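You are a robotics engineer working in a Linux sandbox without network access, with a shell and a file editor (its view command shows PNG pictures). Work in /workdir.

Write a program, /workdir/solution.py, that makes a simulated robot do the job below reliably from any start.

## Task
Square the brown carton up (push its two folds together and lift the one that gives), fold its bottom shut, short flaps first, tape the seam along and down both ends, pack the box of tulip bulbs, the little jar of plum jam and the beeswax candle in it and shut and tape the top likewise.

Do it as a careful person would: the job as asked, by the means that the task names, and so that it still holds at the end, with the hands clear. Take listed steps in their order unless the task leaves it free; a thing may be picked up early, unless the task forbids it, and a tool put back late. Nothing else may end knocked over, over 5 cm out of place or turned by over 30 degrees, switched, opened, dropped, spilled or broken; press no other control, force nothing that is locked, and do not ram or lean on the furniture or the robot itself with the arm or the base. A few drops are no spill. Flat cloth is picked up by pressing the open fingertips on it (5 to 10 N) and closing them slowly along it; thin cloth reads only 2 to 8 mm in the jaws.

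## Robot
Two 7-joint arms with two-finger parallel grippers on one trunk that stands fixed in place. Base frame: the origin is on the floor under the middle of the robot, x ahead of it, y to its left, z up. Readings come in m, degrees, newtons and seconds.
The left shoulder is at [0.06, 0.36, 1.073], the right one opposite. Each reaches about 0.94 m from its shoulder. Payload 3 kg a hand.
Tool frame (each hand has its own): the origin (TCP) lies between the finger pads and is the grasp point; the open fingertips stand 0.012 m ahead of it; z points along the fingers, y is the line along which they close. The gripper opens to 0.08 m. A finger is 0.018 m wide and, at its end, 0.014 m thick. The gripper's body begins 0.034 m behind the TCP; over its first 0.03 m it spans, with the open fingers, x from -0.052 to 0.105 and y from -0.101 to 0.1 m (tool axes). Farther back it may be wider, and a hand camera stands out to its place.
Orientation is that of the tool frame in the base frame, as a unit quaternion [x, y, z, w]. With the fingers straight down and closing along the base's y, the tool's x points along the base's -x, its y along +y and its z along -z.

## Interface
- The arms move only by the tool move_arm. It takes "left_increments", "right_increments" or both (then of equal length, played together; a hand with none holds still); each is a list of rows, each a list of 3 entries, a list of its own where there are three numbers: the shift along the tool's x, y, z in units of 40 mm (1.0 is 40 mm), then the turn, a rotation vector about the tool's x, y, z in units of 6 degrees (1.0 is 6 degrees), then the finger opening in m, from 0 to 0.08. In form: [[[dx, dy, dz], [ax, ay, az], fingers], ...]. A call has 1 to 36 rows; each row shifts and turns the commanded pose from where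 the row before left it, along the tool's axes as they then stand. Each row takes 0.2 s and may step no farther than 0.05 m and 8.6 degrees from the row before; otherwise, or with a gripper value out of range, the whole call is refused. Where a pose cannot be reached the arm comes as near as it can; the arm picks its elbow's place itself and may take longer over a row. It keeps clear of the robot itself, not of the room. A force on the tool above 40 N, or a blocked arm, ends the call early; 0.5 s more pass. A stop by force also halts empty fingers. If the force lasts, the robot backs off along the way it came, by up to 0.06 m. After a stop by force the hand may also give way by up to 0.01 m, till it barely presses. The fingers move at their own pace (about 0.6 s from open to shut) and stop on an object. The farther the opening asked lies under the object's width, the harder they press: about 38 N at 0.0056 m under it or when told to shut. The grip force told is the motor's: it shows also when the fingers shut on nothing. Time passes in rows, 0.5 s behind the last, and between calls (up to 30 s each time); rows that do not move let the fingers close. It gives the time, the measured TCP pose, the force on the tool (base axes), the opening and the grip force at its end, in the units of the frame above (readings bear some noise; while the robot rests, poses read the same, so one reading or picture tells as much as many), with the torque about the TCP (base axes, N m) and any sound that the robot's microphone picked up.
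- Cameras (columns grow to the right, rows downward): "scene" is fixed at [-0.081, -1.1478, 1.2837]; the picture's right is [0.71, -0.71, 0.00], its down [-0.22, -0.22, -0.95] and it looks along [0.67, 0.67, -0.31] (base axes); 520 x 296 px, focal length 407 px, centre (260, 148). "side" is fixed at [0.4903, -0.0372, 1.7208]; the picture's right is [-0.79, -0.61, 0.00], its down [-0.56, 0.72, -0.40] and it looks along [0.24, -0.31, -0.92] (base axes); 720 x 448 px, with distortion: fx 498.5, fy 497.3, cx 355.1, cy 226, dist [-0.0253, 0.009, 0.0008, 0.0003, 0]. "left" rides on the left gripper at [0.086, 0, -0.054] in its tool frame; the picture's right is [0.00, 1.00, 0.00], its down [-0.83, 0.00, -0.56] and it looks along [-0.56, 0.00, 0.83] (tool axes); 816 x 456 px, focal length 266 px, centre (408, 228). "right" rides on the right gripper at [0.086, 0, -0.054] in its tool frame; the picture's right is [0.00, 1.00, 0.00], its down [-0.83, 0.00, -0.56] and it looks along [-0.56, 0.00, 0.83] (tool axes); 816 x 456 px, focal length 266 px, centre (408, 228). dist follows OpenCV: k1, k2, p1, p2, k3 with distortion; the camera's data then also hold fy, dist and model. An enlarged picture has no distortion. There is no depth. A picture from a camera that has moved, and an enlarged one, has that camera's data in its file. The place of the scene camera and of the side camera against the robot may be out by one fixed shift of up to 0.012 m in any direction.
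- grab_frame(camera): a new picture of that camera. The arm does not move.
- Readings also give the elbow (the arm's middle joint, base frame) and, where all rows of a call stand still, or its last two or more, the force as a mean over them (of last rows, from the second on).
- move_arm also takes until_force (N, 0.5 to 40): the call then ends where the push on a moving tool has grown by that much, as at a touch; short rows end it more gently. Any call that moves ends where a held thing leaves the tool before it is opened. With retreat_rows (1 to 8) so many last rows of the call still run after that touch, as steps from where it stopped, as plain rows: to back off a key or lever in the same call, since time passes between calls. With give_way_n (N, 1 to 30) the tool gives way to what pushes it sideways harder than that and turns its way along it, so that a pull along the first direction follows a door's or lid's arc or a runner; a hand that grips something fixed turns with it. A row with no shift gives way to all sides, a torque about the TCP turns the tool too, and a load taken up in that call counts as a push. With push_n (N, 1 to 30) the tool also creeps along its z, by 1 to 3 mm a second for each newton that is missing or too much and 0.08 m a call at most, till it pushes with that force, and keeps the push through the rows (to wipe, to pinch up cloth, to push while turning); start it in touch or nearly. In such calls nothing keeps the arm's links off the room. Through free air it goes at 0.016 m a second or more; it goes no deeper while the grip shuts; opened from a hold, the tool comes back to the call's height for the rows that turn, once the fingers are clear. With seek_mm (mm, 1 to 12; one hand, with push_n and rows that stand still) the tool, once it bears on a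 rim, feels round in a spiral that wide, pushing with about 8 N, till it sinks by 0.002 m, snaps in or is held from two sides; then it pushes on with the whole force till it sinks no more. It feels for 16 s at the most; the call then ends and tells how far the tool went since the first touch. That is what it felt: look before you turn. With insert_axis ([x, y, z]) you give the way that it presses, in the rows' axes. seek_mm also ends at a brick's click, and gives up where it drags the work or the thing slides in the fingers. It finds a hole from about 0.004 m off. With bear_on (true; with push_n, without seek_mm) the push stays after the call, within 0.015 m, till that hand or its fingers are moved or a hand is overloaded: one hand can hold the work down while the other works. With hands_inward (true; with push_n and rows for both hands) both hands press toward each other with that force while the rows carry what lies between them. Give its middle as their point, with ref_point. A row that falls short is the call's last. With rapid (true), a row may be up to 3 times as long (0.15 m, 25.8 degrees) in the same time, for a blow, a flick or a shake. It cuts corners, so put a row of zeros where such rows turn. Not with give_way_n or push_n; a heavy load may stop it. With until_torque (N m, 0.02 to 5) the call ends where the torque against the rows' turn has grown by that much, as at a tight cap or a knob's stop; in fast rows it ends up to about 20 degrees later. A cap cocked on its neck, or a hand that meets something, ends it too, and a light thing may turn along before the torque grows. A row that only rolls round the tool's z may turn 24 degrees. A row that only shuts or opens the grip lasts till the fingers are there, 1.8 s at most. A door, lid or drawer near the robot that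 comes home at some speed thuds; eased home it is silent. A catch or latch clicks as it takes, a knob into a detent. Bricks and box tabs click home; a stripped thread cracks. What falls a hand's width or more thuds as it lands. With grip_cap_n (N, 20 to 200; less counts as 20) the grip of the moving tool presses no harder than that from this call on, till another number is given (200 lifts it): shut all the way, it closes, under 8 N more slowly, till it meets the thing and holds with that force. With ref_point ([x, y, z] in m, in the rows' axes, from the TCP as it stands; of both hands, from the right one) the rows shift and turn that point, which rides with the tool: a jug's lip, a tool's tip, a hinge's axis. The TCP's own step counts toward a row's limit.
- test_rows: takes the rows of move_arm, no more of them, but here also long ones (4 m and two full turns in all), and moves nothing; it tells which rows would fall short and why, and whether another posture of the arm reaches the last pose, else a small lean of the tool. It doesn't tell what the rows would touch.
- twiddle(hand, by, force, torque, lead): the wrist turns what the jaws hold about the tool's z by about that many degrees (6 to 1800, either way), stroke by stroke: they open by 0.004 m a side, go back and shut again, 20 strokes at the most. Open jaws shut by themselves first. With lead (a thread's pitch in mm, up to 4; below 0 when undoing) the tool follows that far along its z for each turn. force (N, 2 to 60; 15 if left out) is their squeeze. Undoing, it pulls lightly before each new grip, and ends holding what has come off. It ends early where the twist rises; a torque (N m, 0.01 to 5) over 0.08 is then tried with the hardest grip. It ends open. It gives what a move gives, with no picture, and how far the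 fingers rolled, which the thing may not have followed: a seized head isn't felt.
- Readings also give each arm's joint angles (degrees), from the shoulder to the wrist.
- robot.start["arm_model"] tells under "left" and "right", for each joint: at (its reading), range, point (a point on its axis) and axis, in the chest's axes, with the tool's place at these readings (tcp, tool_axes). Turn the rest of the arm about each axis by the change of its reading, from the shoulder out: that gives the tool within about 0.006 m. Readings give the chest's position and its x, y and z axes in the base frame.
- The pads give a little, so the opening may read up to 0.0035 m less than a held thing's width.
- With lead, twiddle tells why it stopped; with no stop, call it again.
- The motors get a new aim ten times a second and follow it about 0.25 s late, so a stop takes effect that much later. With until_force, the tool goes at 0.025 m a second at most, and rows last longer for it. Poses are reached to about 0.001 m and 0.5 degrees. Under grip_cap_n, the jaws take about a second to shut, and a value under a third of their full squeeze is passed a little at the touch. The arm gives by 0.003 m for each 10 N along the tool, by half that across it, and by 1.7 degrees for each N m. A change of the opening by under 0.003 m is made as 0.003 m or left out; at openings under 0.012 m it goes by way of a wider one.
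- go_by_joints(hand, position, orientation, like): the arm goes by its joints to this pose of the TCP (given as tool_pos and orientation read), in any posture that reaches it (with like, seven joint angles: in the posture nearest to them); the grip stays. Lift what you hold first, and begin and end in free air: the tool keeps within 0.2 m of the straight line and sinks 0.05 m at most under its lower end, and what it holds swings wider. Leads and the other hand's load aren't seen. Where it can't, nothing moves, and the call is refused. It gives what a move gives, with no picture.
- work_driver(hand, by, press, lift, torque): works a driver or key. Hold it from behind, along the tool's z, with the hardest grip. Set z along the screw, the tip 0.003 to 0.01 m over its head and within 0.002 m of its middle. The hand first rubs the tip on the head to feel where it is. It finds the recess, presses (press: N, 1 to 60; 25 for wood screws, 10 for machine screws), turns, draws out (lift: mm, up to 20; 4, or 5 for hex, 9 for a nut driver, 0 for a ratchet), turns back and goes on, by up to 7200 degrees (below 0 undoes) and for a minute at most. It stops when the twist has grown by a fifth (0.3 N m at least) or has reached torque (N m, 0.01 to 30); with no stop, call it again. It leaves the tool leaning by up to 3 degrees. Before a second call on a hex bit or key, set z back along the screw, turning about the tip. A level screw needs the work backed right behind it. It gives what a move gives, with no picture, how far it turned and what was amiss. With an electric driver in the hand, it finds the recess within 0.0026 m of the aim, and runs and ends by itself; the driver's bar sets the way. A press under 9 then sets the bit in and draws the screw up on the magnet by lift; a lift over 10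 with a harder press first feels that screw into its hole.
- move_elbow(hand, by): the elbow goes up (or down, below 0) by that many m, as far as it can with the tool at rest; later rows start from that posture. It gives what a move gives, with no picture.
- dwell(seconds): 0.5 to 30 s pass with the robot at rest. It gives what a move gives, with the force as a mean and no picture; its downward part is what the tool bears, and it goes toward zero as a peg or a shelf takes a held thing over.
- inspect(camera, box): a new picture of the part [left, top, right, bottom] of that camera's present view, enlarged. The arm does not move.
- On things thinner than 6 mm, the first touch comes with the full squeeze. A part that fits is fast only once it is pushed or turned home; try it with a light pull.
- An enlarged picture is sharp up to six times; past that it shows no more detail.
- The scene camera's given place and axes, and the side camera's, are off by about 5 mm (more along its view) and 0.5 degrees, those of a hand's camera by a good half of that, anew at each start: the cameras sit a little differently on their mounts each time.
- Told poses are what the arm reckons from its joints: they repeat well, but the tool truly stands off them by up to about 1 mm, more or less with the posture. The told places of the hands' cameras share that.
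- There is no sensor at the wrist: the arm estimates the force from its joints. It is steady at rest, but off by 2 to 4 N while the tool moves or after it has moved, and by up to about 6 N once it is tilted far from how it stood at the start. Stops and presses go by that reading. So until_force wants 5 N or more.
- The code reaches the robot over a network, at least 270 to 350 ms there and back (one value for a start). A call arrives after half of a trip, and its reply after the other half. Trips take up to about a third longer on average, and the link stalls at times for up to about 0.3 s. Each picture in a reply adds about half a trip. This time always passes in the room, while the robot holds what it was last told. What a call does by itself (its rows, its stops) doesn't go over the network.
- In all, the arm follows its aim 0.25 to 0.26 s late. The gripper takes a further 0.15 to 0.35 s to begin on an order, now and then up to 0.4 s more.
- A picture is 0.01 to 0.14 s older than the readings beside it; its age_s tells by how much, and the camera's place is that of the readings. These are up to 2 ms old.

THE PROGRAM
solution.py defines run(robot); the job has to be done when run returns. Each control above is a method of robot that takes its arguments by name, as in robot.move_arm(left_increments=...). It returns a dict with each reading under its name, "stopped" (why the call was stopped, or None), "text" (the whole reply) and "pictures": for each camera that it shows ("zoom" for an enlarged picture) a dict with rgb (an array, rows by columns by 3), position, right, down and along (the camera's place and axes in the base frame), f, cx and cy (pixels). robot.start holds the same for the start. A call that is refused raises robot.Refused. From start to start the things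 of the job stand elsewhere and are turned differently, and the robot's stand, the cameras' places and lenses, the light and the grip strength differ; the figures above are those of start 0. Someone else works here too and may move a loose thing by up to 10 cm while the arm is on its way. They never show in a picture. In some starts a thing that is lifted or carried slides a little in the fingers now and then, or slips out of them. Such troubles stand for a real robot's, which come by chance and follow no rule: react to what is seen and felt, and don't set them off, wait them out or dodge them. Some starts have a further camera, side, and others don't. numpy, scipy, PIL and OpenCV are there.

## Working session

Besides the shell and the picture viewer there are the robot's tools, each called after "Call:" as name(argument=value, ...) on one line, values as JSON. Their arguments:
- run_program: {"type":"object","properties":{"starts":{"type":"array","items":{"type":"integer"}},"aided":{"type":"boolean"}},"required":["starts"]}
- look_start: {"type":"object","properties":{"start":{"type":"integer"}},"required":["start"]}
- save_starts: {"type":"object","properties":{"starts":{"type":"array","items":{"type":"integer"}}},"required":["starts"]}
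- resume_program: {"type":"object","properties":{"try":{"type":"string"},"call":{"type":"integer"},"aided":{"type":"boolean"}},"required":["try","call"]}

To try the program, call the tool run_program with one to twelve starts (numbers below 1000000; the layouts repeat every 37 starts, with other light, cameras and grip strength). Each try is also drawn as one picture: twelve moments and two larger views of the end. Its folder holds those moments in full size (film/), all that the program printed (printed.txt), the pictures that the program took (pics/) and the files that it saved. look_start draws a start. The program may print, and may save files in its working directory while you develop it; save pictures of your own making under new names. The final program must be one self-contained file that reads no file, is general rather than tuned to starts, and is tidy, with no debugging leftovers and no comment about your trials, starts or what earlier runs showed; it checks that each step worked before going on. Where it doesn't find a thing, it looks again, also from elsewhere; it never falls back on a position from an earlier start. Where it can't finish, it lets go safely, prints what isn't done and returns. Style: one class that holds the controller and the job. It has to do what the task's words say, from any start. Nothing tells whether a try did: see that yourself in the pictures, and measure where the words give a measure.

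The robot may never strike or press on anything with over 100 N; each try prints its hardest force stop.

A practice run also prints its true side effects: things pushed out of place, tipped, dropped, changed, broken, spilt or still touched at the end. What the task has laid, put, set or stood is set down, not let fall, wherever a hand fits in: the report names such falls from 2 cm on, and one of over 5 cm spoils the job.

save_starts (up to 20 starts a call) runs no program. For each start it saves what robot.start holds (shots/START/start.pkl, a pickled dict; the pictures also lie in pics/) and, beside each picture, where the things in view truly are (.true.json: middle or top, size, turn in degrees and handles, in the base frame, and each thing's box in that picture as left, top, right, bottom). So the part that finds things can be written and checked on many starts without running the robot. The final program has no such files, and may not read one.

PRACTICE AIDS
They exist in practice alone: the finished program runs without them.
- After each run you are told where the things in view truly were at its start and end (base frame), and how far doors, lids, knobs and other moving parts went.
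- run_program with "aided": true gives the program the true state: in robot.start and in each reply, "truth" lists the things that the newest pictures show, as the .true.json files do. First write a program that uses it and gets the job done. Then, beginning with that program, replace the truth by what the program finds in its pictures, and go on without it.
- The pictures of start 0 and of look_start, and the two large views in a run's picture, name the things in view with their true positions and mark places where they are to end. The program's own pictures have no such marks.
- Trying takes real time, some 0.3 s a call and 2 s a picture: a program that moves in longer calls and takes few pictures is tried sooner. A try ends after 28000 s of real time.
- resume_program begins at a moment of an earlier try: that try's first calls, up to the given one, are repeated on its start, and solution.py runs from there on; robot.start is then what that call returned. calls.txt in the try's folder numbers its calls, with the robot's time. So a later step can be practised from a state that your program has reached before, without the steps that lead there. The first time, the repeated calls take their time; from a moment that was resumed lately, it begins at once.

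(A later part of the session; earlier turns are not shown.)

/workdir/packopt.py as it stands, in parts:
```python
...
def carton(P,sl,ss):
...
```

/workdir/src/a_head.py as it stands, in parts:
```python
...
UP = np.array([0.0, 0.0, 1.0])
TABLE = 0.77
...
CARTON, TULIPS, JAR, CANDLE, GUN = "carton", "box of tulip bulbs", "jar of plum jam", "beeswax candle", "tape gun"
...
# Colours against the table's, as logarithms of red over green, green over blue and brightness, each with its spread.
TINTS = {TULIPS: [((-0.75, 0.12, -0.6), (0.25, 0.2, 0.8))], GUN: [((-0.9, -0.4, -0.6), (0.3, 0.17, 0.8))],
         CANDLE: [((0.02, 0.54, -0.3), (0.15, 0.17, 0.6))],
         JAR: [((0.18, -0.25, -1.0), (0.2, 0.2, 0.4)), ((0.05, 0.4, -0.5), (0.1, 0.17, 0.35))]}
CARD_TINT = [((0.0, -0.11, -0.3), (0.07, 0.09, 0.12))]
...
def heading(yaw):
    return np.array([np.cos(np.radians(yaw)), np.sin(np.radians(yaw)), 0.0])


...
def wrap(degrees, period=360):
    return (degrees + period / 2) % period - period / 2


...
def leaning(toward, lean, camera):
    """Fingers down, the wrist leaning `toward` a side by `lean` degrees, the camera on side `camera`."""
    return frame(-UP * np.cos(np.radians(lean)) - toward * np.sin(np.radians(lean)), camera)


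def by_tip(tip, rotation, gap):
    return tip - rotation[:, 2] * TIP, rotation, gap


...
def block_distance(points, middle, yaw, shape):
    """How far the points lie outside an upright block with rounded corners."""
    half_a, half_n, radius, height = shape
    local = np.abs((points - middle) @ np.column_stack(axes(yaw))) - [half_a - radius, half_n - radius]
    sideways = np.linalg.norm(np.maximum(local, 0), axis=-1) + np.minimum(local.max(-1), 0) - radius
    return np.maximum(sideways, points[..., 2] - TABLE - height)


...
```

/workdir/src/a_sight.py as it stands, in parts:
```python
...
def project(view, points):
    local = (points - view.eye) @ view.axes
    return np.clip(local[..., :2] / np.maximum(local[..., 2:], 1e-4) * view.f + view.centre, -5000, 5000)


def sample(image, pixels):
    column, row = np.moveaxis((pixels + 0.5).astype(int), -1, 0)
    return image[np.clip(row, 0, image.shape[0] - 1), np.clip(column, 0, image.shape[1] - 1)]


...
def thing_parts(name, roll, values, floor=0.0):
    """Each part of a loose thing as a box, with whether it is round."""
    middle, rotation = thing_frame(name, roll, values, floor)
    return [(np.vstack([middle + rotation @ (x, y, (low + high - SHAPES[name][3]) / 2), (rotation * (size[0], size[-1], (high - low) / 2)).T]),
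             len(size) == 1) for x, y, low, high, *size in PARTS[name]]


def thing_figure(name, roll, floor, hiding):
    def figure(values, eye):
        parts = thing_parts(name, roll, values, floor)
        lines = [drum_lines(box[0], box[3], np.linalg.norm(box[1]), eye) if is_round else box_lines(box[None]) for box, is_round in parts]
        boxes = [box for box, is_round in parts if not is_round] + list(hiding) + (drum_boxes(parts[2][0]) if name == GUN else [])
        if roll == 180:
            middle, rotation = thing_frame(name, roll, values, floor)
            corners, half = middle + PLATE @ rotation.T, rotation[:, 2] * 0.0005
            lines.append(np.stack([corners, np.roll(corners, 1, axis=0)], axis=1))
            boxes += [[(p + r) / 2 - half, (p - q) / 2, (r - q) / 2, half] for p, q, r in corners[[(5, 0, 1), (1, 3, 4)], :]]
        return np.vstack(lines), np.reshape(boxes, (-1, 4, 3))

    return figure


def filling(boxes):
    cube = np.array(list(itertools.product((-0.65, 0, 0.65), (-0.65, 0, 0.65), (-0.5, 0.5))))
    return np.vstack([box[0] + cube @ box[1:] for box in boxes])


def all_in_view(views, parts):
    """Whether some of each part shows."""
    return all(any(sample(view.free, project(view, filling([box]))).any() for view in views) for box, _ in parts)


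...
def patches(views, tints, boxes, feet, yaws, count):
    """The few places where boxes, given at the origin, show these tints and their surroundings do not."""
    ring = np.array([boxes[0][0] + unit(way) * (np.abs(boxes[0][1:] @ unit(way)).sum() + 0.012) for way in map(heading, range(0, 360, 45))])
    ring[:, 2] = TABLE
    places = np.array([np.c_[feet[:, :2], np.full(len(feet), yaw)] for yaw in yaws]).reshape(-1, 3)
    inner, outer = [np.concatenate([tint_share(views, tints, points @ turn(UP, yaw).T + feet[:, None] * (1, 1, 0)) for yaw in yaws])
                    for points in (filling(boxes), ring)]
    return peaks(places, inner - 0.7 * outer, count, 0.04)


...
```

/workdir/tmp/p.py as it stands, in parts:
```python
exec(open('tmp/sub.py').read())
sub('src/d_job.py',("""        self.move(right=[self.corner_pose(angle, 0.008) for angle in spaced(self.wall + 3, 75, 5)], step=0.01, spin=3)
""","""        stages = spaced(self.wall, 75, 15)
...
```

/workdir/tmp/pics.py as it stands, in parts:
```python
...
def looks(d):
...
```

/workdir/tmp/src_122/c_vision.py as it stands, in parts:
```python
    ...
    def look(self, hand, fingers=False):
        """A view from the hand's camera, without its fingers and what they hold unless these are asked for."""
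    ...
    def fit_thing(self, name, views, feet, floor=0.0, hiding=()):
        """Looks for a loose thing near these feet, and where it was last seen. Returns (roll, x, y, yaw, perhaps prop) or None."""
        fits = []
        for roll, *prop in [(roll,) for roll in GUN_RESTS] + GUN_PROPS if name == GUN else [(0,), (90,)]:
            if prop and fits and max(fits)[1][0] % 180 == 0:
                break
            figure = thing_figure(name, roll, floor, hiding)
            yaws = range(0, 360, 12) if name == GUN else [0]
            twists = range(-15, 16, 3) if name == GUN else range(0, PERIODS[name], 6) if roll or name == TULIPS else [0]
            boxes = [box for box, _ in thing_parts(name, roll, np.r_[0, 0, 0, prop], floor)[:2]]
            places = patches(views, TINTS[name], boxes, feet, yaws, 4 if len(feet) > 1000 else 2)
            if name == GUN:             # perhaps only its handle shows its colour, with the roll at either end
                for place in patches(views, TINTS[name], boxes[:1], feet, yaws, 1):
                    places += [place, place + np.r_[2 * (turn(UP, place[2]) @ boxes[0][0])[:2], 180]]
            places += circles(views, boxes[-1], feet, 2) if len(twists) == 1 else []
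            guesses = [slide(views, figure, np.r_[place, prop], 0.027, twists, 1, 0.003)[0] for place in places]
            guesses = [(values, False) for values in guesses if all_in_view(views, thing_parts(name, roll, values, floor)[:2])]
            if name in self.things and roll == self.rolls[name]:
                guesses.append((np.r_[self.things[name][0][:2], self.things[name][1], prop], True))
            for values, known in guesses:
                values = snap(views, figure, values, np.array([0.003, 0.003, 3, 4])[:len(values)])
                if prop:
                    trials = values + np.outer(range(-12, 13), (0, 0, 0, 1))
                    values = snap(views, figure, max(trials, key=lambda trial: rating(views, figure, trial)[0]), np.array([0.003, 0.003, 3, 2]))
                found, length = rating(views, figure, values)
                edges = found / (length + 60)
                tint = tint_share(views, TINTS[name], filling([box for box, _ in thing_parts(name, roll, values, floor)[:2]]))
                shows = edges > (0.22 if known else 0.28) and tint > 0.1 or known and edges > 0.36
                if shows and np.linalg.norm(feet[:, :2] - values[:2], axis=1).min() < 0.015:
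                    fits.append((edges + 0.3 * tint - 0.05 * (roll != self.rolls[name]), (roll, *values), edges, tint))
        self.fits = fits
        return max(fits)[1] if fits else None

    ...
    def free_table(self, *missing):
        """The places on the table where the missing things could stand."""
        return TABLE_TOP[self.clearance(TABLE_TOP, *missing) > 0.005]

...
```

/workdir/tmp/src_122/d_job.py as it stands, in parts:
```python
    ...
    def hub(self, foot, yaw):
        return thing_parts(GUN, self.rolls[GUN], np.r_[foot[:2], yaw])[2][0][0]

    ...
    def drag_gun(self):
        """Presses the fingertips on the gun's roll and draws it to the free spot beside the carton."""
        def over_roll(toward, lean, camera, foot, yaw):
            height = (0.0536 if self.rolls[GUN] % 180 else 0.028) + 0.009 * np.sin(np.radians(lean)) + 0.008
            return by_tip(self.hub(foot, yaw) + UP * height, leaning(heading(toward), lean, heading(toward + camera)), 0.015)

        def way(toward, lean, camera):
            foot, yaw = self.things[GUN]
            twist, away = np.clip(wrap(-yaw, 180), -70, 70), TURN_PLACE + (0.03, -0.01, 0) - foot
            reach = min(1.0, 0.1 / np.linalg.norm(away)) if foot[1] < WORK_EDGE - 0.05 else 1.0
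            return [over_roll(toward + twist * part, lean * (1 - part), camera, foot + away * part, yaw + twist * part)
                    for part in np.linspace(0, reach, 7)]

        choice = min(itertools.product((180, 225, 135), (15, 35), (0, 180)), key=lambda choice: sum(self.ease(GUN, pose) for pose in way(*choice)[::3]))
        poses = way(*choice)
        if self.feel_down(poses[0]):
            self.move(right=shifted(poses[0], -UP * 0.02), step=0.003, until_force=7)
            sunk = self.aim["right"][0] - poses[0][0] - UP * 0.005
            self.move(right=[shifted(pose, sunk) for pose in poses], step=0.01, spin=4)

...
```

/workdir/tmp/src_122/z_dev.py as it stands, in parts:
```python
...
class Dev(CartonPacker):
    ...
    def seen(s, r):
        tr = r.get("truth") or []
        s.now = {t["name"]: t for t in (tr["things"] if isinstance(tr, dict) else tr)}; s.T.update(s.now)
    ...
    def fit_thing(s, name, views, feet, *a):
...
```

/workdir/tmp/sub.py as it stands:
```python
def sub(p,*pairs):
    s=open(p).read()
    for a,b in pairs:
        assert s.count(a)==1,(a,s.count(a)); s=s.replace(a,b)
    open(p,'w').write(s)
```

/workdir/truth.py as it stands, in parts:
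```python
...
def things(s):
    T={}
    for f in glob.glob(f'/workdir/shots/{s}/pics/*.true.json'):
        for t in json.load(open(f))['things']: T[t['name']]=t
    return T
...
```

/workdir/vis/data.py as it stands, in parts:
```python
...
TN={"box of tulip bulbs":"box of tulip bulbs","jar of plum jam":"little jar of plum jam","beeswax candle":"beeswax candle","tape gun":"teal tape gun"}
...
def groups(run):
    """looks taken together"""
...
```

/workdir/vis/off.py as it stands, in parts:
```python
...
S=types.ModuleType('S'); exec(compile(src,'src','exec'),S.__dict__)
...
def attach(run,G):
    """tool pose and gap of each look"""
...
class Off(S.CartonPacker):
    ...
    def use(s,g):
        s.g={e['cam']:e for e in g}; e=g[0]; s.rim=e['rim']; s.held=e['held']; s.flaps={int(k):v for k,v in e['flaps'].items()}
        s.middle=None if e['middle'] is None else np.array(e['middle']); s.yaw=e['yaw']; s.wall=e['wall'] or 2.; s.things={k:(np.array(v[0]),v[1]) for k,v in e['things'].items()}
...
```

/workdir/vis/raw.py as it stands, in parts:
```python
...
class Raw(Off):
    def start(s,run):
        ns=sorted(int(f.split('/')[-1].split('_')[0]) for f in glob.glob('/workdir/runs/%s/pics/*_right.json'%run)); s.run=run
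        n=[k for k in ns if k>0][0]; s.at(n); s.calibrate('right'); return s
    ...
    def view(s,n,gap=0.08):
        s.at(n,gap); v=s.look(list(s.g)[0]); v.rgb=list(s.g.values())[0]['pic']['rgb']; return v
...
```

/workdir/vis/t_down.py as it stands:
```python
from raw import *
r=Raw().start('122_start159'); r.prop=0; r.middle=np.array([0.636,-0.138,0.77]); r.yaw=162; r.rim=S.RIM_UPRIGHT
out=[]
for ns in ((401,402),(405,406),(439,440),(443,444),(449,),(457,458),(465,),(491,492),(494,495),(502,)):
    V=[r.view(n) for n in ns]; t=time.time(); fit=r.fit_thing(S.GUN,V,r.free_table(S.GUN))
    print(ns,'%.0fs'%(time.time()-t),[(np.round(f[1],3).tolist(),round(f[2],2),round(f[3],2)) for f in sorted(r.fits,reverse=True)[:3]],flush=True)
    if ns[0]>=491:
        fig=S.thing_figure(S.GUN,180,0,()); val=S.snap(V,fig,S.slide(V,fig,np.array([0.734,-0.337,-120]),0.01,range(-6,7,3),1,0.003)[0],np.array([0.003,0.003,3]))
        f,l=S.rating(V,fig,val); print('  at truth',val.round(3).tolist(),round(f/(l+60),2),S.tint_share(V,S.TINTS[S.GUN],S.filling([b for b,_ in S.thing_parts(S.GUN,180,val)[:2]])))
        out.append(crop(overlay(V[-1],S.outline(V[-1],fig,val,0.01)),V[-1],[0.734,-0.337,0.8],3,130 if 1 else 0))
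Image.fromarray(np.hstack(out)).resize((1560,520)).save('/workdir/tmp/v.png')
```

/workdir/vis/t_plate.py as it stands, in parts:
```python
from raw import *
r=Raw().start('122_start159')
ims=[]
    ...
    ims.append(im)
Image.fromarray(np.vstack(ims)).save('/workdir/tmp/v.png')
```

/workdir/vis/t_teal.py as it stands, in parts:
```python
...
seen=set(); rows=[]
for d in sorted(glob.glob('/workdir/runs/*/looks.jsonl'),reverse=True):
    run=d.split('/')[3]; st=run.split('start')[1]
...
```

```bash
cd /workdir && cat > tmp/e.py <<'E'
exec(open('tmp/sub.py').read())
sub('src/a_head.py',
("""TINTS = {TULIPS: [((-0.75, 0.12, -0.6), (0.25, 0.2, 0.8))], GUN: [((-0.9, -0.4, -0.6), (0.3, 0.17, 0.8))],
         CANDLE: [((0.02, 0.54, -0.3), (0.15, 0.17, 0.6))],
""","""TINTS = {TULIPS: [((-0.75, 0.12, -0.6), (0.25, 0.2, 0.8))], CANDLE: [((0.02, 0.54, -0.3), (0.15, 0.17, 0.6))],
         GUN: [((-0.9, -0.4, -0.6), (0.3, 0.17, 0.8)), ((-0.58, -0.22, -0.7), (0.15, 0.08, 0.5))],
"""))
E
python3 tmp/e.py; cd vis; python3 t_down.py; cat t_gun.py | head -30
```

```text
(401, 402) 20s [([180.0, 0.898, -0.188, 261.316], np.float64(0.41), np.float32(0.24))]
(405, 406) 56s []
(439, 440) 22s [([180.0, 0.897, -0.184, 264.064], np.float64(0.37), np.float32(0.2))]
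(443, 444) 19s [([180.0, 0.897, -0.19, 260.452], np.float64(0.39), np.float32(0.3)), ([180.0, 0.898, -0.188, 261.078], np.float64(0.4), np.float32(0.24))]
(449,) 34s []
(457, 458) 19s [([180.0, 0.729, -0.332, 250.107], np.float64(0.45), np.float32(0.19)), ([180.0, 0.729, -0.333, 250.307], np.float64(0.44), np.float32(0.19))]
(465,) 12s [([180.0, 0.73, -0.333, 250.735], np.float64(0.52), np.float32(0.2)), ([180.0, 0.73, -0.332, 250.408], np.float64(0.49), np.float32(0.21))]
(491, 492) 51s []
  at truth [0.732, -0.339, -121.201] 0.46 0.24440262
(494, 495) 20s [([180.0, 0.734, -0.339, 239.373], np.float64(0.51), np.float32(0.23))]
  at truth [0.734, -0.339, -120.648] 0.51 0.22743003
(502,) 11s [([180.0, 0.734, -0.338, 239.099], np.float64(0.53), np.float32(0.24))]
  at truth [0.734, -0.338, -120.987] 0.52 0.23619294
from off import *
import multiprocessing as mp
cv2.setNumThreads(1)
D={}
for p in sys.argv[2:]: D.update(dataset(p))
def one(a):
    run,i=a; g=D[run][i]; o=Off(); o.use(g); e=g[0]
    for x in g:
        if x.get('mount'): o.mount[x['cam']]=np.array(x['mount'])
    t=e['Tnow'].get(TN[S.GUN])
    if not t: return None
    if e['who'][-1]=='fit_near':
        if S.GUN not in o.things or min(o.things,key=lambda k:np.linalg.norm(o.things[k][0][:2]-e['pose'][0][:2]))!=S.GUN: return None
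        feet=S.TABLE_TOP[np.linalg.norm(S.TABLE_TOP-o.things[S.GUN][0],axis=1)<0.13]
    else: feet=S.TABLE_TOP
    if e.get('rolls'): o.rolls=dict(e['rolls'])
    views=[o.look(x['cam']) for x in g]; t0=time.process_time()
    fit=o.fit_thing(S.GUN,views,feet); cpu=time.process_time()-t0
    ok=lambda f:np.linalg.norm(np.array(f[:2])-t['centre'][:2])<0.012 and abs(wrap(f[2]-t['yaw']))<8
    r0=0 if t['tilt']<20 else 180 if t['tilt']>150 else 90
    good=[f for f in o.fits if ok(f[1]) and f[1][3]%180==r0%180 and (r0==90 or f[1][3]==r0)]; bad=[f for f in o.fits if f not in good]
    return dict(run=run,n=e['n'],who=e['who'][-1],tilt=t['tilt'],good=max(good) if good else None,bad=max(bad) if bad else None,cpu=cpu,true=np.r_[t['centre'][:2],t['yaw']])
if __name__=='__main__':
    jobs=[(r,i) for r,G in D.items() for i,g in enumerate(G) if g[0]['who'][-1] in('survey','fit_near')]
    R=[r for r in mp.Pool(2).map(one,jobs,4) if r]; pickle.dump(R,open(sys.argv[1],'wb'))
    for who in ('survey','fit_near'):
        Q=[r for r in R if r['who']==who]; G=[r for r in Q if r['good']]
        print(who,len(Q),'found',len(G),'cpu %.1f'%np.mean([r['cpu'] for r in Q]),'edges pct',np.round(100*np.percentile([r['good'][2] for r in G],[0,5,50])),'err mm',np.percentile([1000*np.linalg.norm(r['good'][1][:2]-r['true'][:2]) for r in G],[50,95,100]))
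        for r in Q:
            if not r['good'] or r['tilt']>20 or (r['bad'] and r['bad'][0]>r['good'][0]-0.12): print('  ',r['run'],r['n'],'tilt',r['tilt'],r['good'] and '%.2f e%.2f'%(r['good'][0],r['good'][2]),'| bad',r['bad'] and '%.2f e%.2f r%d d%.0f y%.0f'%(r['bad'][0],r['bad'][2],r['bad'][1][3],1000*np.linalg.norm(r['bad'][1][:2]-r['true'][:2]),wrap(r['bad'][1][2]-r['true'][2])))
```

```bash
cd /workdir && cat > vis/t_x.py <<'E'
from raw import *
np.set_printoptions(precision=2)
r=Raw().start('122_start159'); r.prop=0; r.middle=np.array([0.636,-0.138,0.77]); r.yaw=162; r.rim=S.RIM_UPRIGHT
ims=[]
for ns in ((491,492),(405,406),(449,)):
    V=[r.view(n) for n in ns]
    boxes=[b for b,_ in S.thing_parts(S.GUN,180,np.zeros(3))[:2]]; feet=r.free_table(S.GUN)
    print(ns,'  both',np.round(S.patches(V,S.TINTS[S.GUN],boxes,feet,range(0,360,12),6),2).tolist())
    print('  handle',np.round(S.patches(V,S.TINTS[S.GUN],boxes[:1],feet,range(0,360,12),5),2).tolist())
    for v in V:
        L=np.max([np.exp(-(((v.tints-np.float32(m))/np.float32(s))**2).sum(-1)/2) for m,s in S.TINTS[S.GUN]],axis=0)*v.free
        im=(v.rgb*0.35).astype(np.uint8); im[...,1]=np.clip(im[...,1]+L*255,0,255); ims.append(im)
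ims.append(ims[0]*0)
Image.fromarray(np.vstack([np.hstack(ims[i:i+2]) for i in (0,2,4)])).resize((1300,1090)).save('/workdir/tmp/v.png')
E
cd vis; python3 t_x.py
```

```text
(491, 492)   both [[0.95, -0.28, 348.0], [0.95, -0.25, 0.0], [0.93, -0.31, 336.0], [0.9, -0.28, 348.0], [0.82, -0.27, 192.0], [0.91, -0.25, 0.0]]
  handle [[0.94, -0.3, 336.0], [0.78, -0.2, 168.0], [0.95, -0.25, 0.0], [0.8, -0.19, 144.0], [0.88, -0.35, 300.0]]
(405, 406)   both [[0.92, -0.13, 84.0], [0.89, -0.1, 96.0], [0.92, -0.08, 264.0], [0.91, -0.14, 264.0], [0.89, -0.15, 108.0], [0.87, -0.16, 240.0]]
  handle [[0.92, -0.14, 264.0], [0.95, 0.03, 96.0], [0.91, -0.18, 264.0], [0.95, -0.01, 96.0], [0.87, -0.14, 240.0]]
(449,)   both [[0.9, -0.11, 96.0], [0.9, -0.14, 252.0], [0.92, -0.12, 132.0], [0.9, -0.15, 96.0], [0.87, -0.1, 48.0], [0.93, -0.05, 252.0]]
  handle [[0.9, -0.14, 252.0], [0.95, 0.02, 96.0], [0.93, -0.16, 264.0], [0.9, -0.11, 96.0], [0.95, -0.16, 288.0]]
```

View /workdir/tmp/v.png

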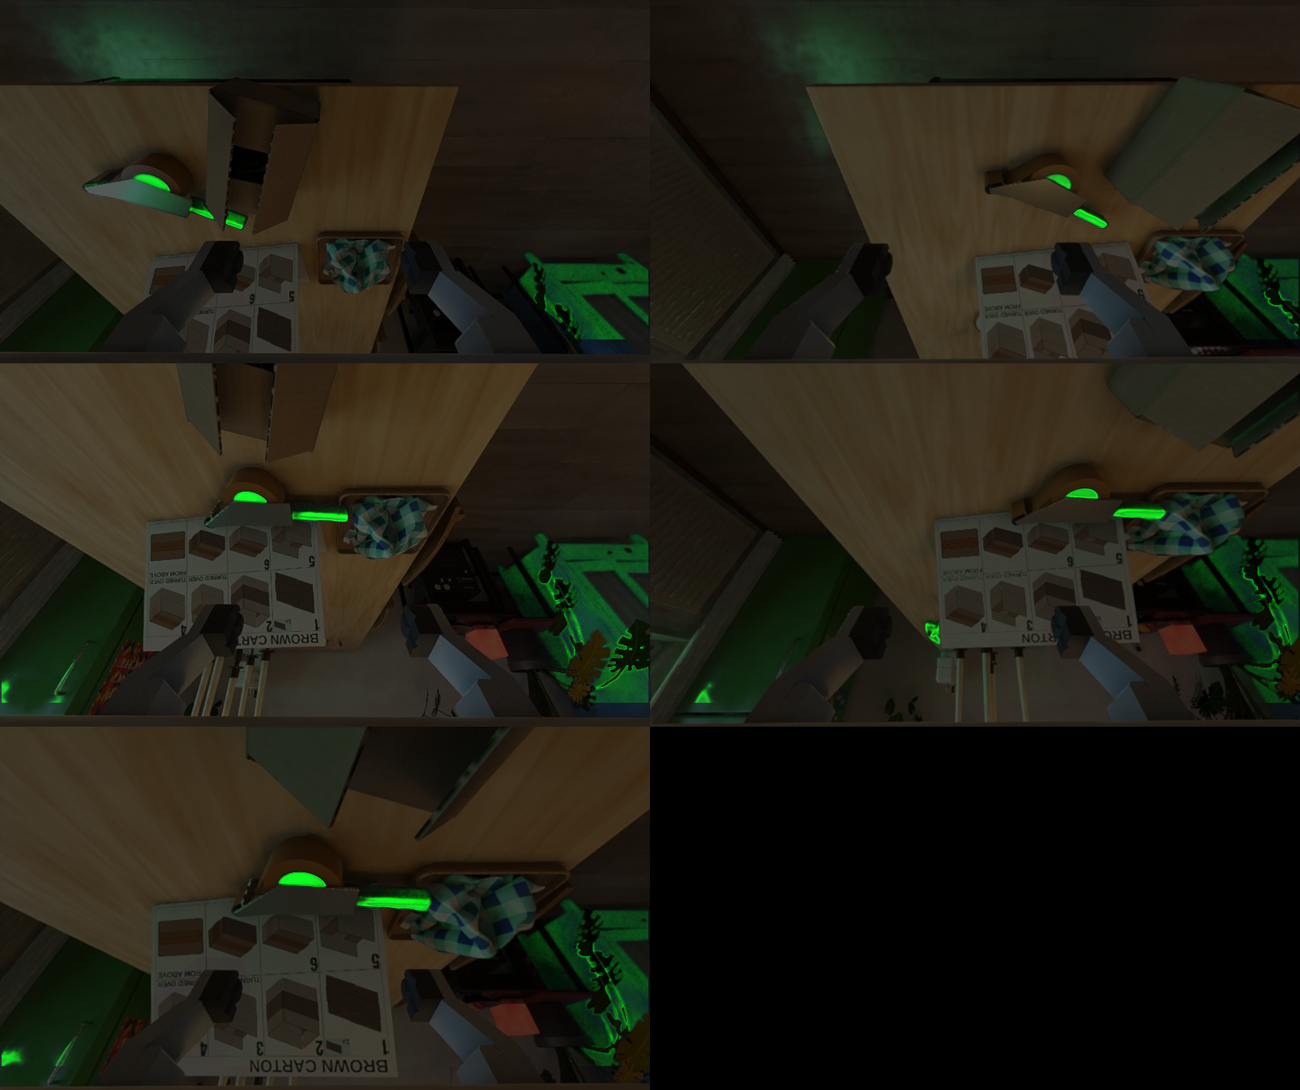

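```bash
cd /workdir && cat > tmp/e.py <<'E'
exec(open('tmp/sub.py').read())
sub('src/a_sight.py',
('''def thing_figure(name, roll, floor, hiding):
''','''def tinted_boxes(name, roll, values, floor):
    """The parts of a loose thing that show its colour. Face down, the gun's plate leaves only a strip of its hub free."""
    boxes = [box for box, _ in thing_parts(name, roll, values, floor)[:2]]
    if roll == 180:
        boxes[1] = np.vstack([boxes[1][0] + 0.66 * boxes[1][2], boxes[1][1:] * [[0.7], [0.3], [1]]])
    return boxes


def thing_figure(name, roll, floor, hiding):
'''),
('''def all_in_view(views, parts):
    """Whether some of each part shows."""
    return all(any(sample(view.free, project(view, filling([box]))).any() for view in views) for box, _ in parts)
''','''def all_in_view(views, boxes):
    """Whether some of each box shows."""
    return all(any(sample(view.free, project(view, filling([box]))).any() for view in views) for box in boxes)
'''),
("    ring[:, 2] = TABLE\n",""))
sub('src/c_vision.py',
("boxes = [box for box, _ in thing_parts(name, roll, np.r_[0, 0, 0, prop], floor)[:2]]","boxes = tinted_boxes(name, roll, np.r_[0, 0, 0, prop], floor)"),
("all_in_view(views, thing_parts(name, roll, values, floor)[:2])","all_in_view(views, tinted_boxes(name, roll, values, floor))"),
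("filling([box for box, _ in thing_parts(name, roll, values, floor)[:2]])","filling(tinted_boxes(name, roll, values, floor))"))
E
python3 tmp/e.py; grep -n "all_in_view\|patches(" src/*.py | cut -c1-150; cd vis; sed -i 's/if ns\[0\]>=491:/if 0:/; /^Image.fromarray/d' t_down.py; python3 t_down.py; cat t_things.py | head -40; head -c 1500 ../runs/118_start147/looks.jsonl
```

```text
src/a_sight.py:243:def all_in_view(views, boxes):
src/a_sight.py:259:def patches(views, tints, boxes, feet, yaws, count):
src/c_vision.py:41:            places = patches(views, TINTS[name], boxes, feet, yaws, 4 if len(feet) > 1000 else 2)
src/c_vision.py:43:                for place in patches(views, TINTS[name], boxes[:1], feet, yaws, 1):
src/c_vision.py:47:            guesses = [(values, False) for values in guesses if all_in_view(views, tinted_boxes(name, roll, values, floor))]
src/c_vision.py:138:        places = patches(views, CARD_TINT, [flat], TABLE_TOP[::3], range(-180, 0, 12), 2)
(401, 402) 50s []
(405, 406) 19s [([180.0, 0.898, -0.187, 262.316], np.float64(0.38), np.float32(0.48)), ([180.0, 0.898, -0.187, 262.248], np.float64(0.37), np.float32(0.47))]
(439, 440) 20s [([180.0, 0.897, -0.185, 264.014], np.float64(0.38), np.float32(0.44))]
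(443, 444) 44s []
(449,) 10s [([180.0, 0.899, -0.185, 261.051], np.float64(0.35), np.float32(0.46))]
(457, 458) 17s [([180.0, 0.729, -0.332, 250.107], np.float64(0.45), np.float32(0.34)), ([180.0, 0.729, -0.334, 250.346], np.float64(0.44), np.float32(0.34))]
(465,) 11s [([180.0, 0.73, -0.333, 250.672], np.float64(0.51), np.float32(0.39)), ([180.0, 0.73, -0.332, 250.408], np.float64(0.49), np.float32(0.39))]
(491, 492) 19s [([180.0, 0.732, -0.339, 238.808], np.float64(0.46), np.float32(0.4))]
(494, 495) 22s [([180.0, 0.734, -0.339, 239.39], np.float64(0.51), np.float32(0.34)), ([180.0, 0.734, -0.339, 239.373], np.float64(0.51), np.float32(0.33))]
(502,) 12s [([180.0, 0.734, -0.338, 239.099], np.float64(0.53), np.float32(0.44)), ([180.0, 0.733, -0.338, 239.182], np.float64(0.53), np.float32(0.42))]
from off import *
import sys
from multiprocessing import Pool
def one(job):
    run,i,name=job; g=D[run][i]; b=Off(); b.use(g)
    for e in g:
        if e.get('mount'): b.mount[e['cam']]=np.array(e['mount'])
    t=g[0]['T'].get(TN[name]); 
    if not t: return ''
    b.things.pop(name,None)
    feet=b.free_table(); views=[b.look(e['cam']) for e in g]
    fit=b.fit_thing(name,views,feet); o='%s #%d %s %s tilt%s: '%(run,g[0]['n'],g[0]['who'][0],name[:8],t['tilt'])
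    if fit: 
        f=max(b.fits); o+='roll%d e%.2f t%.2f err%s %.0f'%(fit[3],f[2],f[3],np.round((np.array(fit[:2])-t['centre'][:2])*1000),wrap(fit[2]-t['yaw']))
        o+=' | 2nd '+' '.join('r%d:%.2f'%(x[1][3],x[0]) for x in sorted(b.fits)[::-1][:4])
    return o
D=dataset(sys.argv[1]); name=[n for n in TN if sys.argv[2] in n][0]; lo,hi=int(sys.argv[3]),int(sys.argv[4])
jobs=[(r,i,name) for r,G in D.items() for i,g in enumerate(G) if lo<=g[0]['n']<=hi and g[0]['who'][-1] in('survey','find_carton')and len(g)==2]
with Pool(8) as p:
    for o in p.map(one,jobs): 
        if o: print(o)
{"n": 142, "who": ["view_carton", "find_carton"], "cam": "left", "truth": {"brown carton": {"name": "brown carton", "centre": [0.592, -0.206, 0.889], "size": [0.2, 0.096, 0.004], "yaw": -19.0, "tilt": 90, "foot_top_z": [0.841, 0.937]}, "box of tulip bulbs": {"name": "box of tulip bulbs", "centre": [0.591, -0.596, 0.791], "size": [0.09, 0.052, 0.042], "yaw": -135.0, "tilt": 0, "foot_top_z": [0.77, 0.812]}, "brown carton inside": {"name": "brown carton inside", "top": [0.615, -0.138, 0.931], "size": [0.188, 0.128], "yaw": -19.0}, "little jar of plum jam": {"name": "little jar of plum jam", "centre": [0.688, -0.534, 0.804], "size": [0.054, 0.054, 0.068], "yaw": -117.0, "tilt": 0, "foot_top_z": [0.77, 0.838]}, "beeswax candle": {"name": "beeswax candle", "centre": [0.8, -0.536, 0.797], "size": [0.048, 0.048, 0.054], "yaw": -82.0, "tilt": 0, "foot_top_z": [0.77, 0.824]}, "brown carton back bottom flap": {"name": "brown carton back bottom flap", "centre": [0.636, -0.099, 0.959], "handles": [[0.659, -0.13, 0.975]], "moves": "turns", "axis": [0.95, -0.32, 0.0], "pivot": [0.645, -0.072, 0.937], "now": 53.0, "shut_open": [90.0, 0.0]}, "brown carton front bottom flap": {"name": "brown carton front bottom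 flap", "centre": [0.602, -0.179, 0.959], "handles": [[0.578, -0.148, 0.975]], "moves": "turns", "axis": [-0.95, 0.32, 0.0], "pivot": [0.592, -0.206, 0.937], "now": 52.9, "shut_open": [90.0, 0.0]}, "brown carton right bottom flap": {"name": "brown carton right bottom flap", "centre": [0.
```

```bash
cd /workdir/vis && cat > t_reg.py <<'E'
from off import *
cv2.setNumThreads(1)
out={}; seen=set(); keys=set()
for d in sorted(glob.glob('/workdir/runs/*/looks.jsonl'),reverse=True):
    run=d.split('/')[3]; st=run.split('start')[1]
    if int(run[:3])<80: continue
    try: G=groups(run); attach(run,G)
    except Exception as ex: continue
    for g in G:
        e=g[0]
        if e['who'][-1] not in('survey','fit_near') or not all(x.get('mount') for x in g): continue
        for name in TN:
            t=e['Tnow'].get(TN[name])
            if not t or t['centre'][2]>0.87: continue
            first=e['who'][-1]=='survey' and e['n']<8 and (st,name) not in seen and len([1 for s in seen if s[1]==name])<24
            if not first and t['tilt']<20: continue
            key=(name,e['who'][-1],tuple(np.round(np.array(t['centre'][:2])*50)),tuple(np.round(g[-1]['pose'][0]*20)))
            if key in keys and not first: continue
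            o=Off(); o.use(g); o.prop=0
            if e['who'][-1]=='fit_near' and (name not in o.things or np.linalg.norm(o.things[name][0][:2]-t['centre'][:2])>0.1 or np.linalg.norm(e['pose'][0][:2]-t['centre'][:2])>0.2): continue
            if o.rim and S.block_distance(np.array(t['centre']),o.middle,o.yaw,(0.09,0.06,0,1))<0: continue
            keys.add(key)
            if first: seen.add((st,name))
            for x in g: o.mount[x['cam']]=np.array(x['mount'])
            o.things.pop(name,None); feet=o.free_table()
            if e['who'][-1]=='fit_near': feet=feet[np.linalg.norm(feet[:,:2]-t['centre'][:2],axis=1)<0.13]
            try: fit=o.fit_thing(name,[o.look(x['cam']) for x in g],feet)
            except Exception as ex: print('ERR',run,e['n'],ex); continue
            if fit is None: res='miss'
            else:
                err=np.linalg.norm(np.array(fit[1:3])-t['centre'][:2]); r0=0 if t['tilt']<20 else 180 if t['tilt']>150 else 90
                res='ok' if err<(0.025 if len(fit)>4 else 0.01) and (fit[0]==r0 or r0==90 and fit[0]==270) and (name!=S.GUN or abs(wrap(fit[3]-t['yaw']))<8) else 'WRONG'
            print(run,e['n'],e['who'][-1],name.replace(' ','_'),int(t['tilt']),res,'' if fit is None else 'e%.2f t%.2f d%.0f'%(*max(o.fits)[2:],err*1000),flush=True)
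E
export OMP_NUM_THREADS=1 OPENBLAS_NUM_THREADS=1; (SRC=/workdir/tmp/src_122 python3 t_reg.py > o1/reg_old.txt 2>&1 &) ; python3 t_reg.py > o1/reg_new.txt 2>&1; echo done
```

```text
donebash: o1/reg_old.txt: Not a directory
bash: o1/reg_new.txt: Not a directory
```

```bash
cd /workdir/vis; export OMP_NUM_THREADS=1 OPENBLAS_NUM_THREADS=1; (SRC=/workdir/tmp/src_122 python3 t_reg.py > ../tmp/reg_old.txt 2>&1 &) ; python3 t_reg.py > ../tmp/reg_new.txt 2>&1; echo done
```

```text
done
```

```bash
cd /workdir; cat tapepics.py | head -30; python3 tapepics.py tmp/v.png '122*'; python3 -c "
from PIL import Image; print(Image.open('tmp/v.png').size)"
```

```text
import sys,glob,re,json
from PIL import Image
# the program's own close looks at the two ends after each taping
rows=[]
for d in sorted(sum([glob.glob('runs/'+p) for p in sys.argv[2:]],[])):
    P=sorted(glob.glob(d+'/pics/*_right.json'),key=lambda f:int(f.split('/')[-1].split('_')[0])); got=[]
    for f in P:
        c=json.load(open(f)); p=c['position']
        if abs(abs(p[0]-0.633)-0.215)<0.03 and abs(p[1]+0.135)<0.12 and abs(c['along'][2]+0.83)<0.02 and (abs(p[2]-1.091)<0.008 or abs(p[2]-1.022)<0.008): got.append(f[:-5]+'.png')
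    print(d,len(got)); rows.append(got)
W,H=330,160
im=Image.new('RGB',(W*4,H*len(rows)))
for r,got in enumerate(rows):
    for k,f in enumerate(got[-4:]): im.paste(Image.open(f).crop((243,130,573,290)),(k*W,r*H))
im.save(sys.argv[1])
runs/122_start148 4
runs/122_start149 4
runs/122_start150 4
runs/122_start151 4
runs/122_start152 4
runs/122_start153 4
runs/122_start154 4
runs/122_start155 4
runs/122_start156 4
runs/122_start157 4
runs/122_start158 4
runs/122_start159 2
(1320, 1920)
```

View /workdir/tmp/v.png

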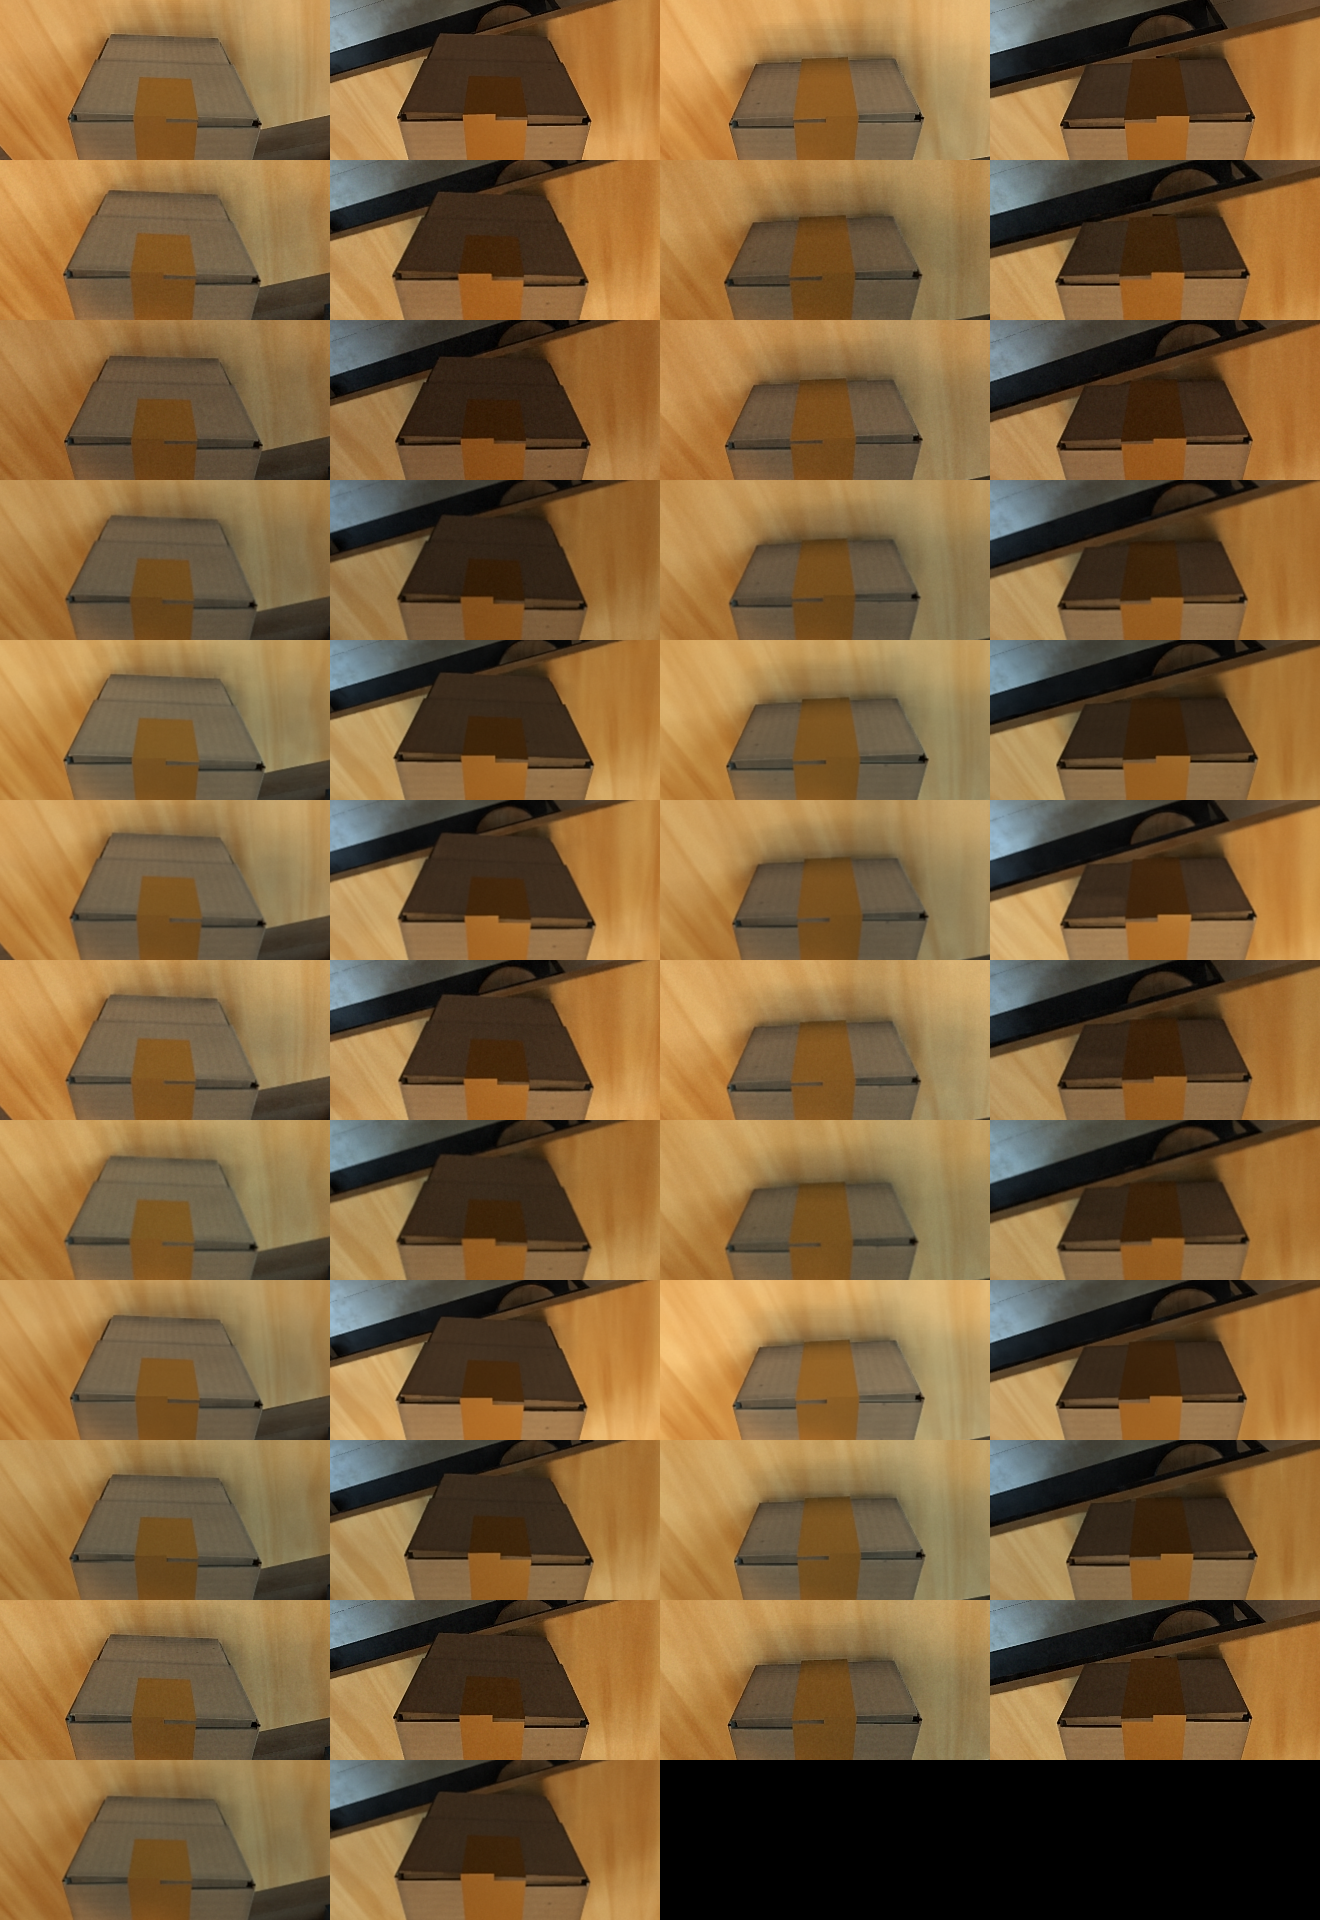

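```bash
cd /workdir; wc -l tmp/reg_*.txt; head -5 tmp/reg_new.txt; pgrep -f t_reg
```

```text
0 tmp/reg_new.txt
0 tmp/reg_old.txt
0 total
```

```bash
cd /workdir/vis; sed -n 40,60p data.py; cat ../tmp/pics.py | head -30
```

```text
def runs(pat='07[3-8]*'): return sorted(d for d in glob.glob('/workdir/runs/'+pat) if os.path.exists(d+'/looks.jsonl'))
def load(pat='07[3-8]*'):
    out={}
    for r in runs(pat):
        f=r+'/groups.pkl'
        if not os.path.exists(f): pickle.dump(groups(r),open(f,'wb'))
        out[os.path.basename(r)]=pickle.load(open(f,'rb'))
    return out
if __name__=='__main__':
    for k,G in load().items(): print(k,len(G),G[0][0]['n'] if G else None, G[0][0]['who'] if G else '')
import json,glob,os,numpy as np
def looks(d):
    L=[json.loads(l) for l in open(d+'/looks.jsonl')]
    out=[]; 
    J=[(p,json.load(open(p))) for p in sorted(glob.glob(d+'/pics/*_left.json')+glob.glob(d+'/pics/*_right.json'))]
    k=0
    for l in L:
        if l['cam'] not in('left','right'): continue
        for i in range(k,len(J)):
            p,j=J[i]
            if p.endswith(l['cam']+'.json') and np.allclose(j['position'],l['position'],atol=2e-4) and not os.path.basename(p).startswith('000'):
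                l['png']=p[:-4]+'png'; l['camera']=j; out.append(l); k=i+1; break
    return out
if __name__=='__main__':
    import sys
    for d in sys.argv[2:]:
        print(' '.join(l['png'] for l in looks(d) if sys.argv[1] in '>'.join(l['who'])),end=' ')
```

```bash
cd /workdir/vis; sed -i "s|G=groups(run); attach|G=groups('/workdir/runs/'+run); attach|" t_reg.py; export OMP_NUM_THREADS=1 OPENBLAS_NUM_THREADS=1; (SRC=/workdir/tmp/src_122 nohup python3 t_reg.py > ../tmp/reg_old.txt 2>&1 &) ; (nohup python3 t_reg.py > ../tmp/reg_new.txt 2>&1 &); sleep 45; cat ../tmp/reg_new.txt; cd ..; for s in 149 150; do echo $s; ls runs/122_start$s/film | tr '\n' ' '; done; sed -n 1,75p runs/122_start149/calls.txt | tr '\n' ';'
```

```text
149
00_0s.png 01_53s.png 02_90s.png 03_144s.png 04_183s.png 05_269s.png 06_344s.png 07_429s.png 08_538s.png 09_754s.png 10_936s.png 11_1161s.png 150
00_0s.png 01_56s.png 02_112s.png 03_190s.png 04_243s.png 05_301s.png 06_378s.png 07_475s.png 08_589s.png 09_819s.png 10_1018s.png 11_1225s.png 1 0.9 s move_arm;2 3.5 s move_arm;3 3.9 s grab_frame;4 5.0 s grab_frame;5 6.0 s grab_frame;6 6.5 s grab_frame;7 39.6 s move_arm;8 44.4 s move_arm;9 44.6 s grab_frame;10 47.8 s move_arm;11 48.1 s grab_frame;12 53.0 s move_arm;13 55.6 s move_arm;14 57.4 s move_arm;15 68.0 s move_arm;16 69.6 s move_arm;17 72.4 s move_arm;18 74.2 s move_arm;19 75.8 s move_arm;20 76.1 s grab_frame;21 83.7 s move_arm;22 84.1 s grab_frame;23 86.5 s move_arm;24 86.9 s grab_frame;25 90.5 s move_arm;26 93.3 s move_arm;27 95.1 s move_arm;28 104.4 s move_arm;29 106.0 s move_arm;30 109.0 s move_arm;31 110.2 s move_arm;32 111.8 s move_arm;33 112.1 s grab_frame;34 117.6 s move_arm;35 117.9 s grab_frame;36 121.4 s move_arm;37 123.2 s move_arm;38 127.2 s move_arm;39 128.8 s move_arm;40 130.2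 s move_arm;41 130.5 s grab_frame;42 135.8 s move_arm;43 136.1 s grab_frame;44 136.6 s grab_frame;45 141.7 s move_arm;46 143.5 s move_arm;47 145.6 s move_arm;48 147.2 s move_arm;49 148.6 s move_arm;50 148.9 s grab_frame;51 152.2 s move_arm;52 152.4 s grab_frame;53 153.0 s grab_frame;54 157.6 s move_arm;55 160.4 s move_arm;56 164.0 s move_arm;57 170.6 s move_arm;58 173.2 s move_arm;59 174.6 s move_arm;60 178.5 s move_arm;61 178.8 s grab_frame;62 182.6 s move_arm;63 184.0 s move_arm;64 185.4 s move_arm;65 186.7 s move_arm;66 189.2 s move_arm;67 191.2 s move_arm;68 193.1 s move_arm;69 194.9 s move_arm;70 196.3 s move_arm;71 198.6 s move_arm;72 202.3 s move_arm;73 202.6 s grab_frame;74 203.2 s grab_frame;75 235.9 s move_arm;
```

```bash
sleep 420; cd /workdir; cat tmp/reg_new.txt | head; wc -l tmp/reg_*.txt; pgrep -f t_reg
```

```text
121_start138 425 survey tape_gun 90 ok e0.32 t0.45 d3
121_start138 430 fit_near tape_gun 90 ok e0.49 t0.43 d2
120_start147 4 survey box_of_tulip_bulbs 0 ok e0.47 t0.38 d2
120_start147 4 survey jar_of_plum_jam 0 ok e0.40 t0.41 d6
120_start147 4 survey beeswax_candle 0 ok e0.62 t0.53 d3
120_start147 4 survey tape_gun 0 ok e0.35 t0.59 d2
120_start135 5 survey box_of_tulip_bulbs 0 ok e0.53 t0.29 d1
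120_start135 5 survey jar_of_plum_jam 0 ok e0.39 t0.40 d3
120_start135 5 survey beeswax_candle 0 ok e0.59 t0.52 d2
120_start135 5 survey tape_gun 0 ok e0.48 t0.61 d3
  34 tmp/reg_new.txt
  36 tmp/reg_old.txt
  70 total
21381
21383
```

```bash
cd /workdir; cat craft.py; cat > tmp/e.py <<'E'
exec(open('tmp/sub.py').read())
sub('src/d_job.py',
('''        """Presses the fingertips on the gun's roll and draws it to the free spot beside the carton."""
        def over_roll(toward, lean, camera, foot, yaw):
            height = (0.0536 if self.rolls[GUN] % 180 else 0.028) + 0.009 * np.sin(np.radians(lean)) + 0.008
            return by_tip(self.hub(foot, yaw) + UP * height, leaning(heading(toward), lean, heading(toward + camera)), 0.015)
''','''        """Presses the fingertips on the gun's roll, or on the plate over it, and draws it to the free spot beside the carton."""
        def over_roll(toward, lean, camera, foot, yaw):
            height, gap = (0.0536, 0.015) if self.rolls[GUN] % 180 else (0.028, 0.04)
            top = self.hub(foot, yaw) + heading(yaw + 90) * 0.018 * (self.rolls[GUN] == 180) + UP * height
            return by_tip(top + UP * (0.009 * np.sin(np.radians(lean)) + 0.008), leaning(heading(toward), lean, heading(toward + camera)), gap)
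'''))
E
python3 tmp/e.py; sed -n '/def steps/,/def let_go/p' src/d_job.py; sed -n '/^def run/,$p' src/z_dev.py; sed -n '362,379p' runs/122_start159/calls.txt | tr '\n' ';'
```

```text
"""writes a stage file for an unaided run: craft.py RUN CALL STAGE 'python lines on o'"""
import sys,glob,pickle,base64,types,os
sys.path.insert(0,'/workdir/vis'); os.chdir('/workdir/vis')
from raw import *
os.chdir('/workdir')
run,call,stage=sys.argv[1],int(sys.argv[2]),int(sys.argv[3]); start=pickle.load(open('shots/%s/start.pkl'%run.split('start')[1],'rb'))
o=S.CartonPacker(types.SimpleNamespace(start=start)); r=Raw(); r.run=run
for h in S.HANDS:
    n=min(k for k in (int(f.split('/')[-1].split('_')[0]) for f in glob.glob('runs/%s/pics/*_%s.json'%(run,h))) if k>0)
    r.at(n); r.mount[h]=o.mount[h]; r.calibrate(h); o.mount[h]=r.mount[h]
env=dict(S.__dict__,o=o,P=lambda x,y:np.array([x,y,0.77])); exec(sys.argv[4],env)
keep={k:v for k,v in o.__dict__.items() if k not in('robot','views')}; keep['state']={k:v for k,v in start.items() if k not in('pictures','truth','arm_model')}
keep.update(calls=call,T={},tag='',first=stage,fresh=True)
open('runs/%s/stage%d.txt'%(run,stage),'w').write('%d %s'%(call,base64.b64encode(pickle.dumps(keep)).decode()))
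    def steps(self):
        """The job in its order, each step with what it is called."""
        return [("find the things", self.survey),
                ("clear the work area", self.make_room),
                ("square the carton up", self.square_up),
                ("stand it bottom up", self.stand_bottom_up),
                ("fold the short bottom flaps", self.fold_bottom_shorts),
                ("slide it to the taping place", self.swing_round),
                ("fold the long bottom flaps", self.fold_longs),
                ("tape the bottom", self.tape),
                ("put the tape gun aside", self.return_gun),
                ("turn the carton over", self.turn_over),
                ("spread the top flaps", self.spread_top),
                *[("pack the " + name, lambda name=name: self.pack(name)) for name in PACKING],
                ("fold the short top flaps", self.fold_top_shorts),
                ("fold the long top flaps", self.fold_longs),
                ("tape the top", self.tape),
                ("put the tape gun back", self.return_gun)]

    def let_go(self):
def run(robot):
    Dev(robot).go()
362 1032.5 s grab_frame;363 1033.0 s grab_frame;364 1065.4 s move_arm;365 1067.0 s move_arm;366 1067.3 s grab_frame;367 1089.9 s move_arm;368 1091.3 s move_arm;369 1092.5 s move_arm;370 1096.6 s move_arm;371 1096.9 s grab_frame;372 1097.5 s grab_frame;373 1100.5 s move_arm;374 1104.4 s move_arm;375 1104.7 s grab_frame;376 1105.2 s grab_frame;377 1137.2 s move_arm;378 1137.5 s grab_frame;379 1138.0 s grab_frame;
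```

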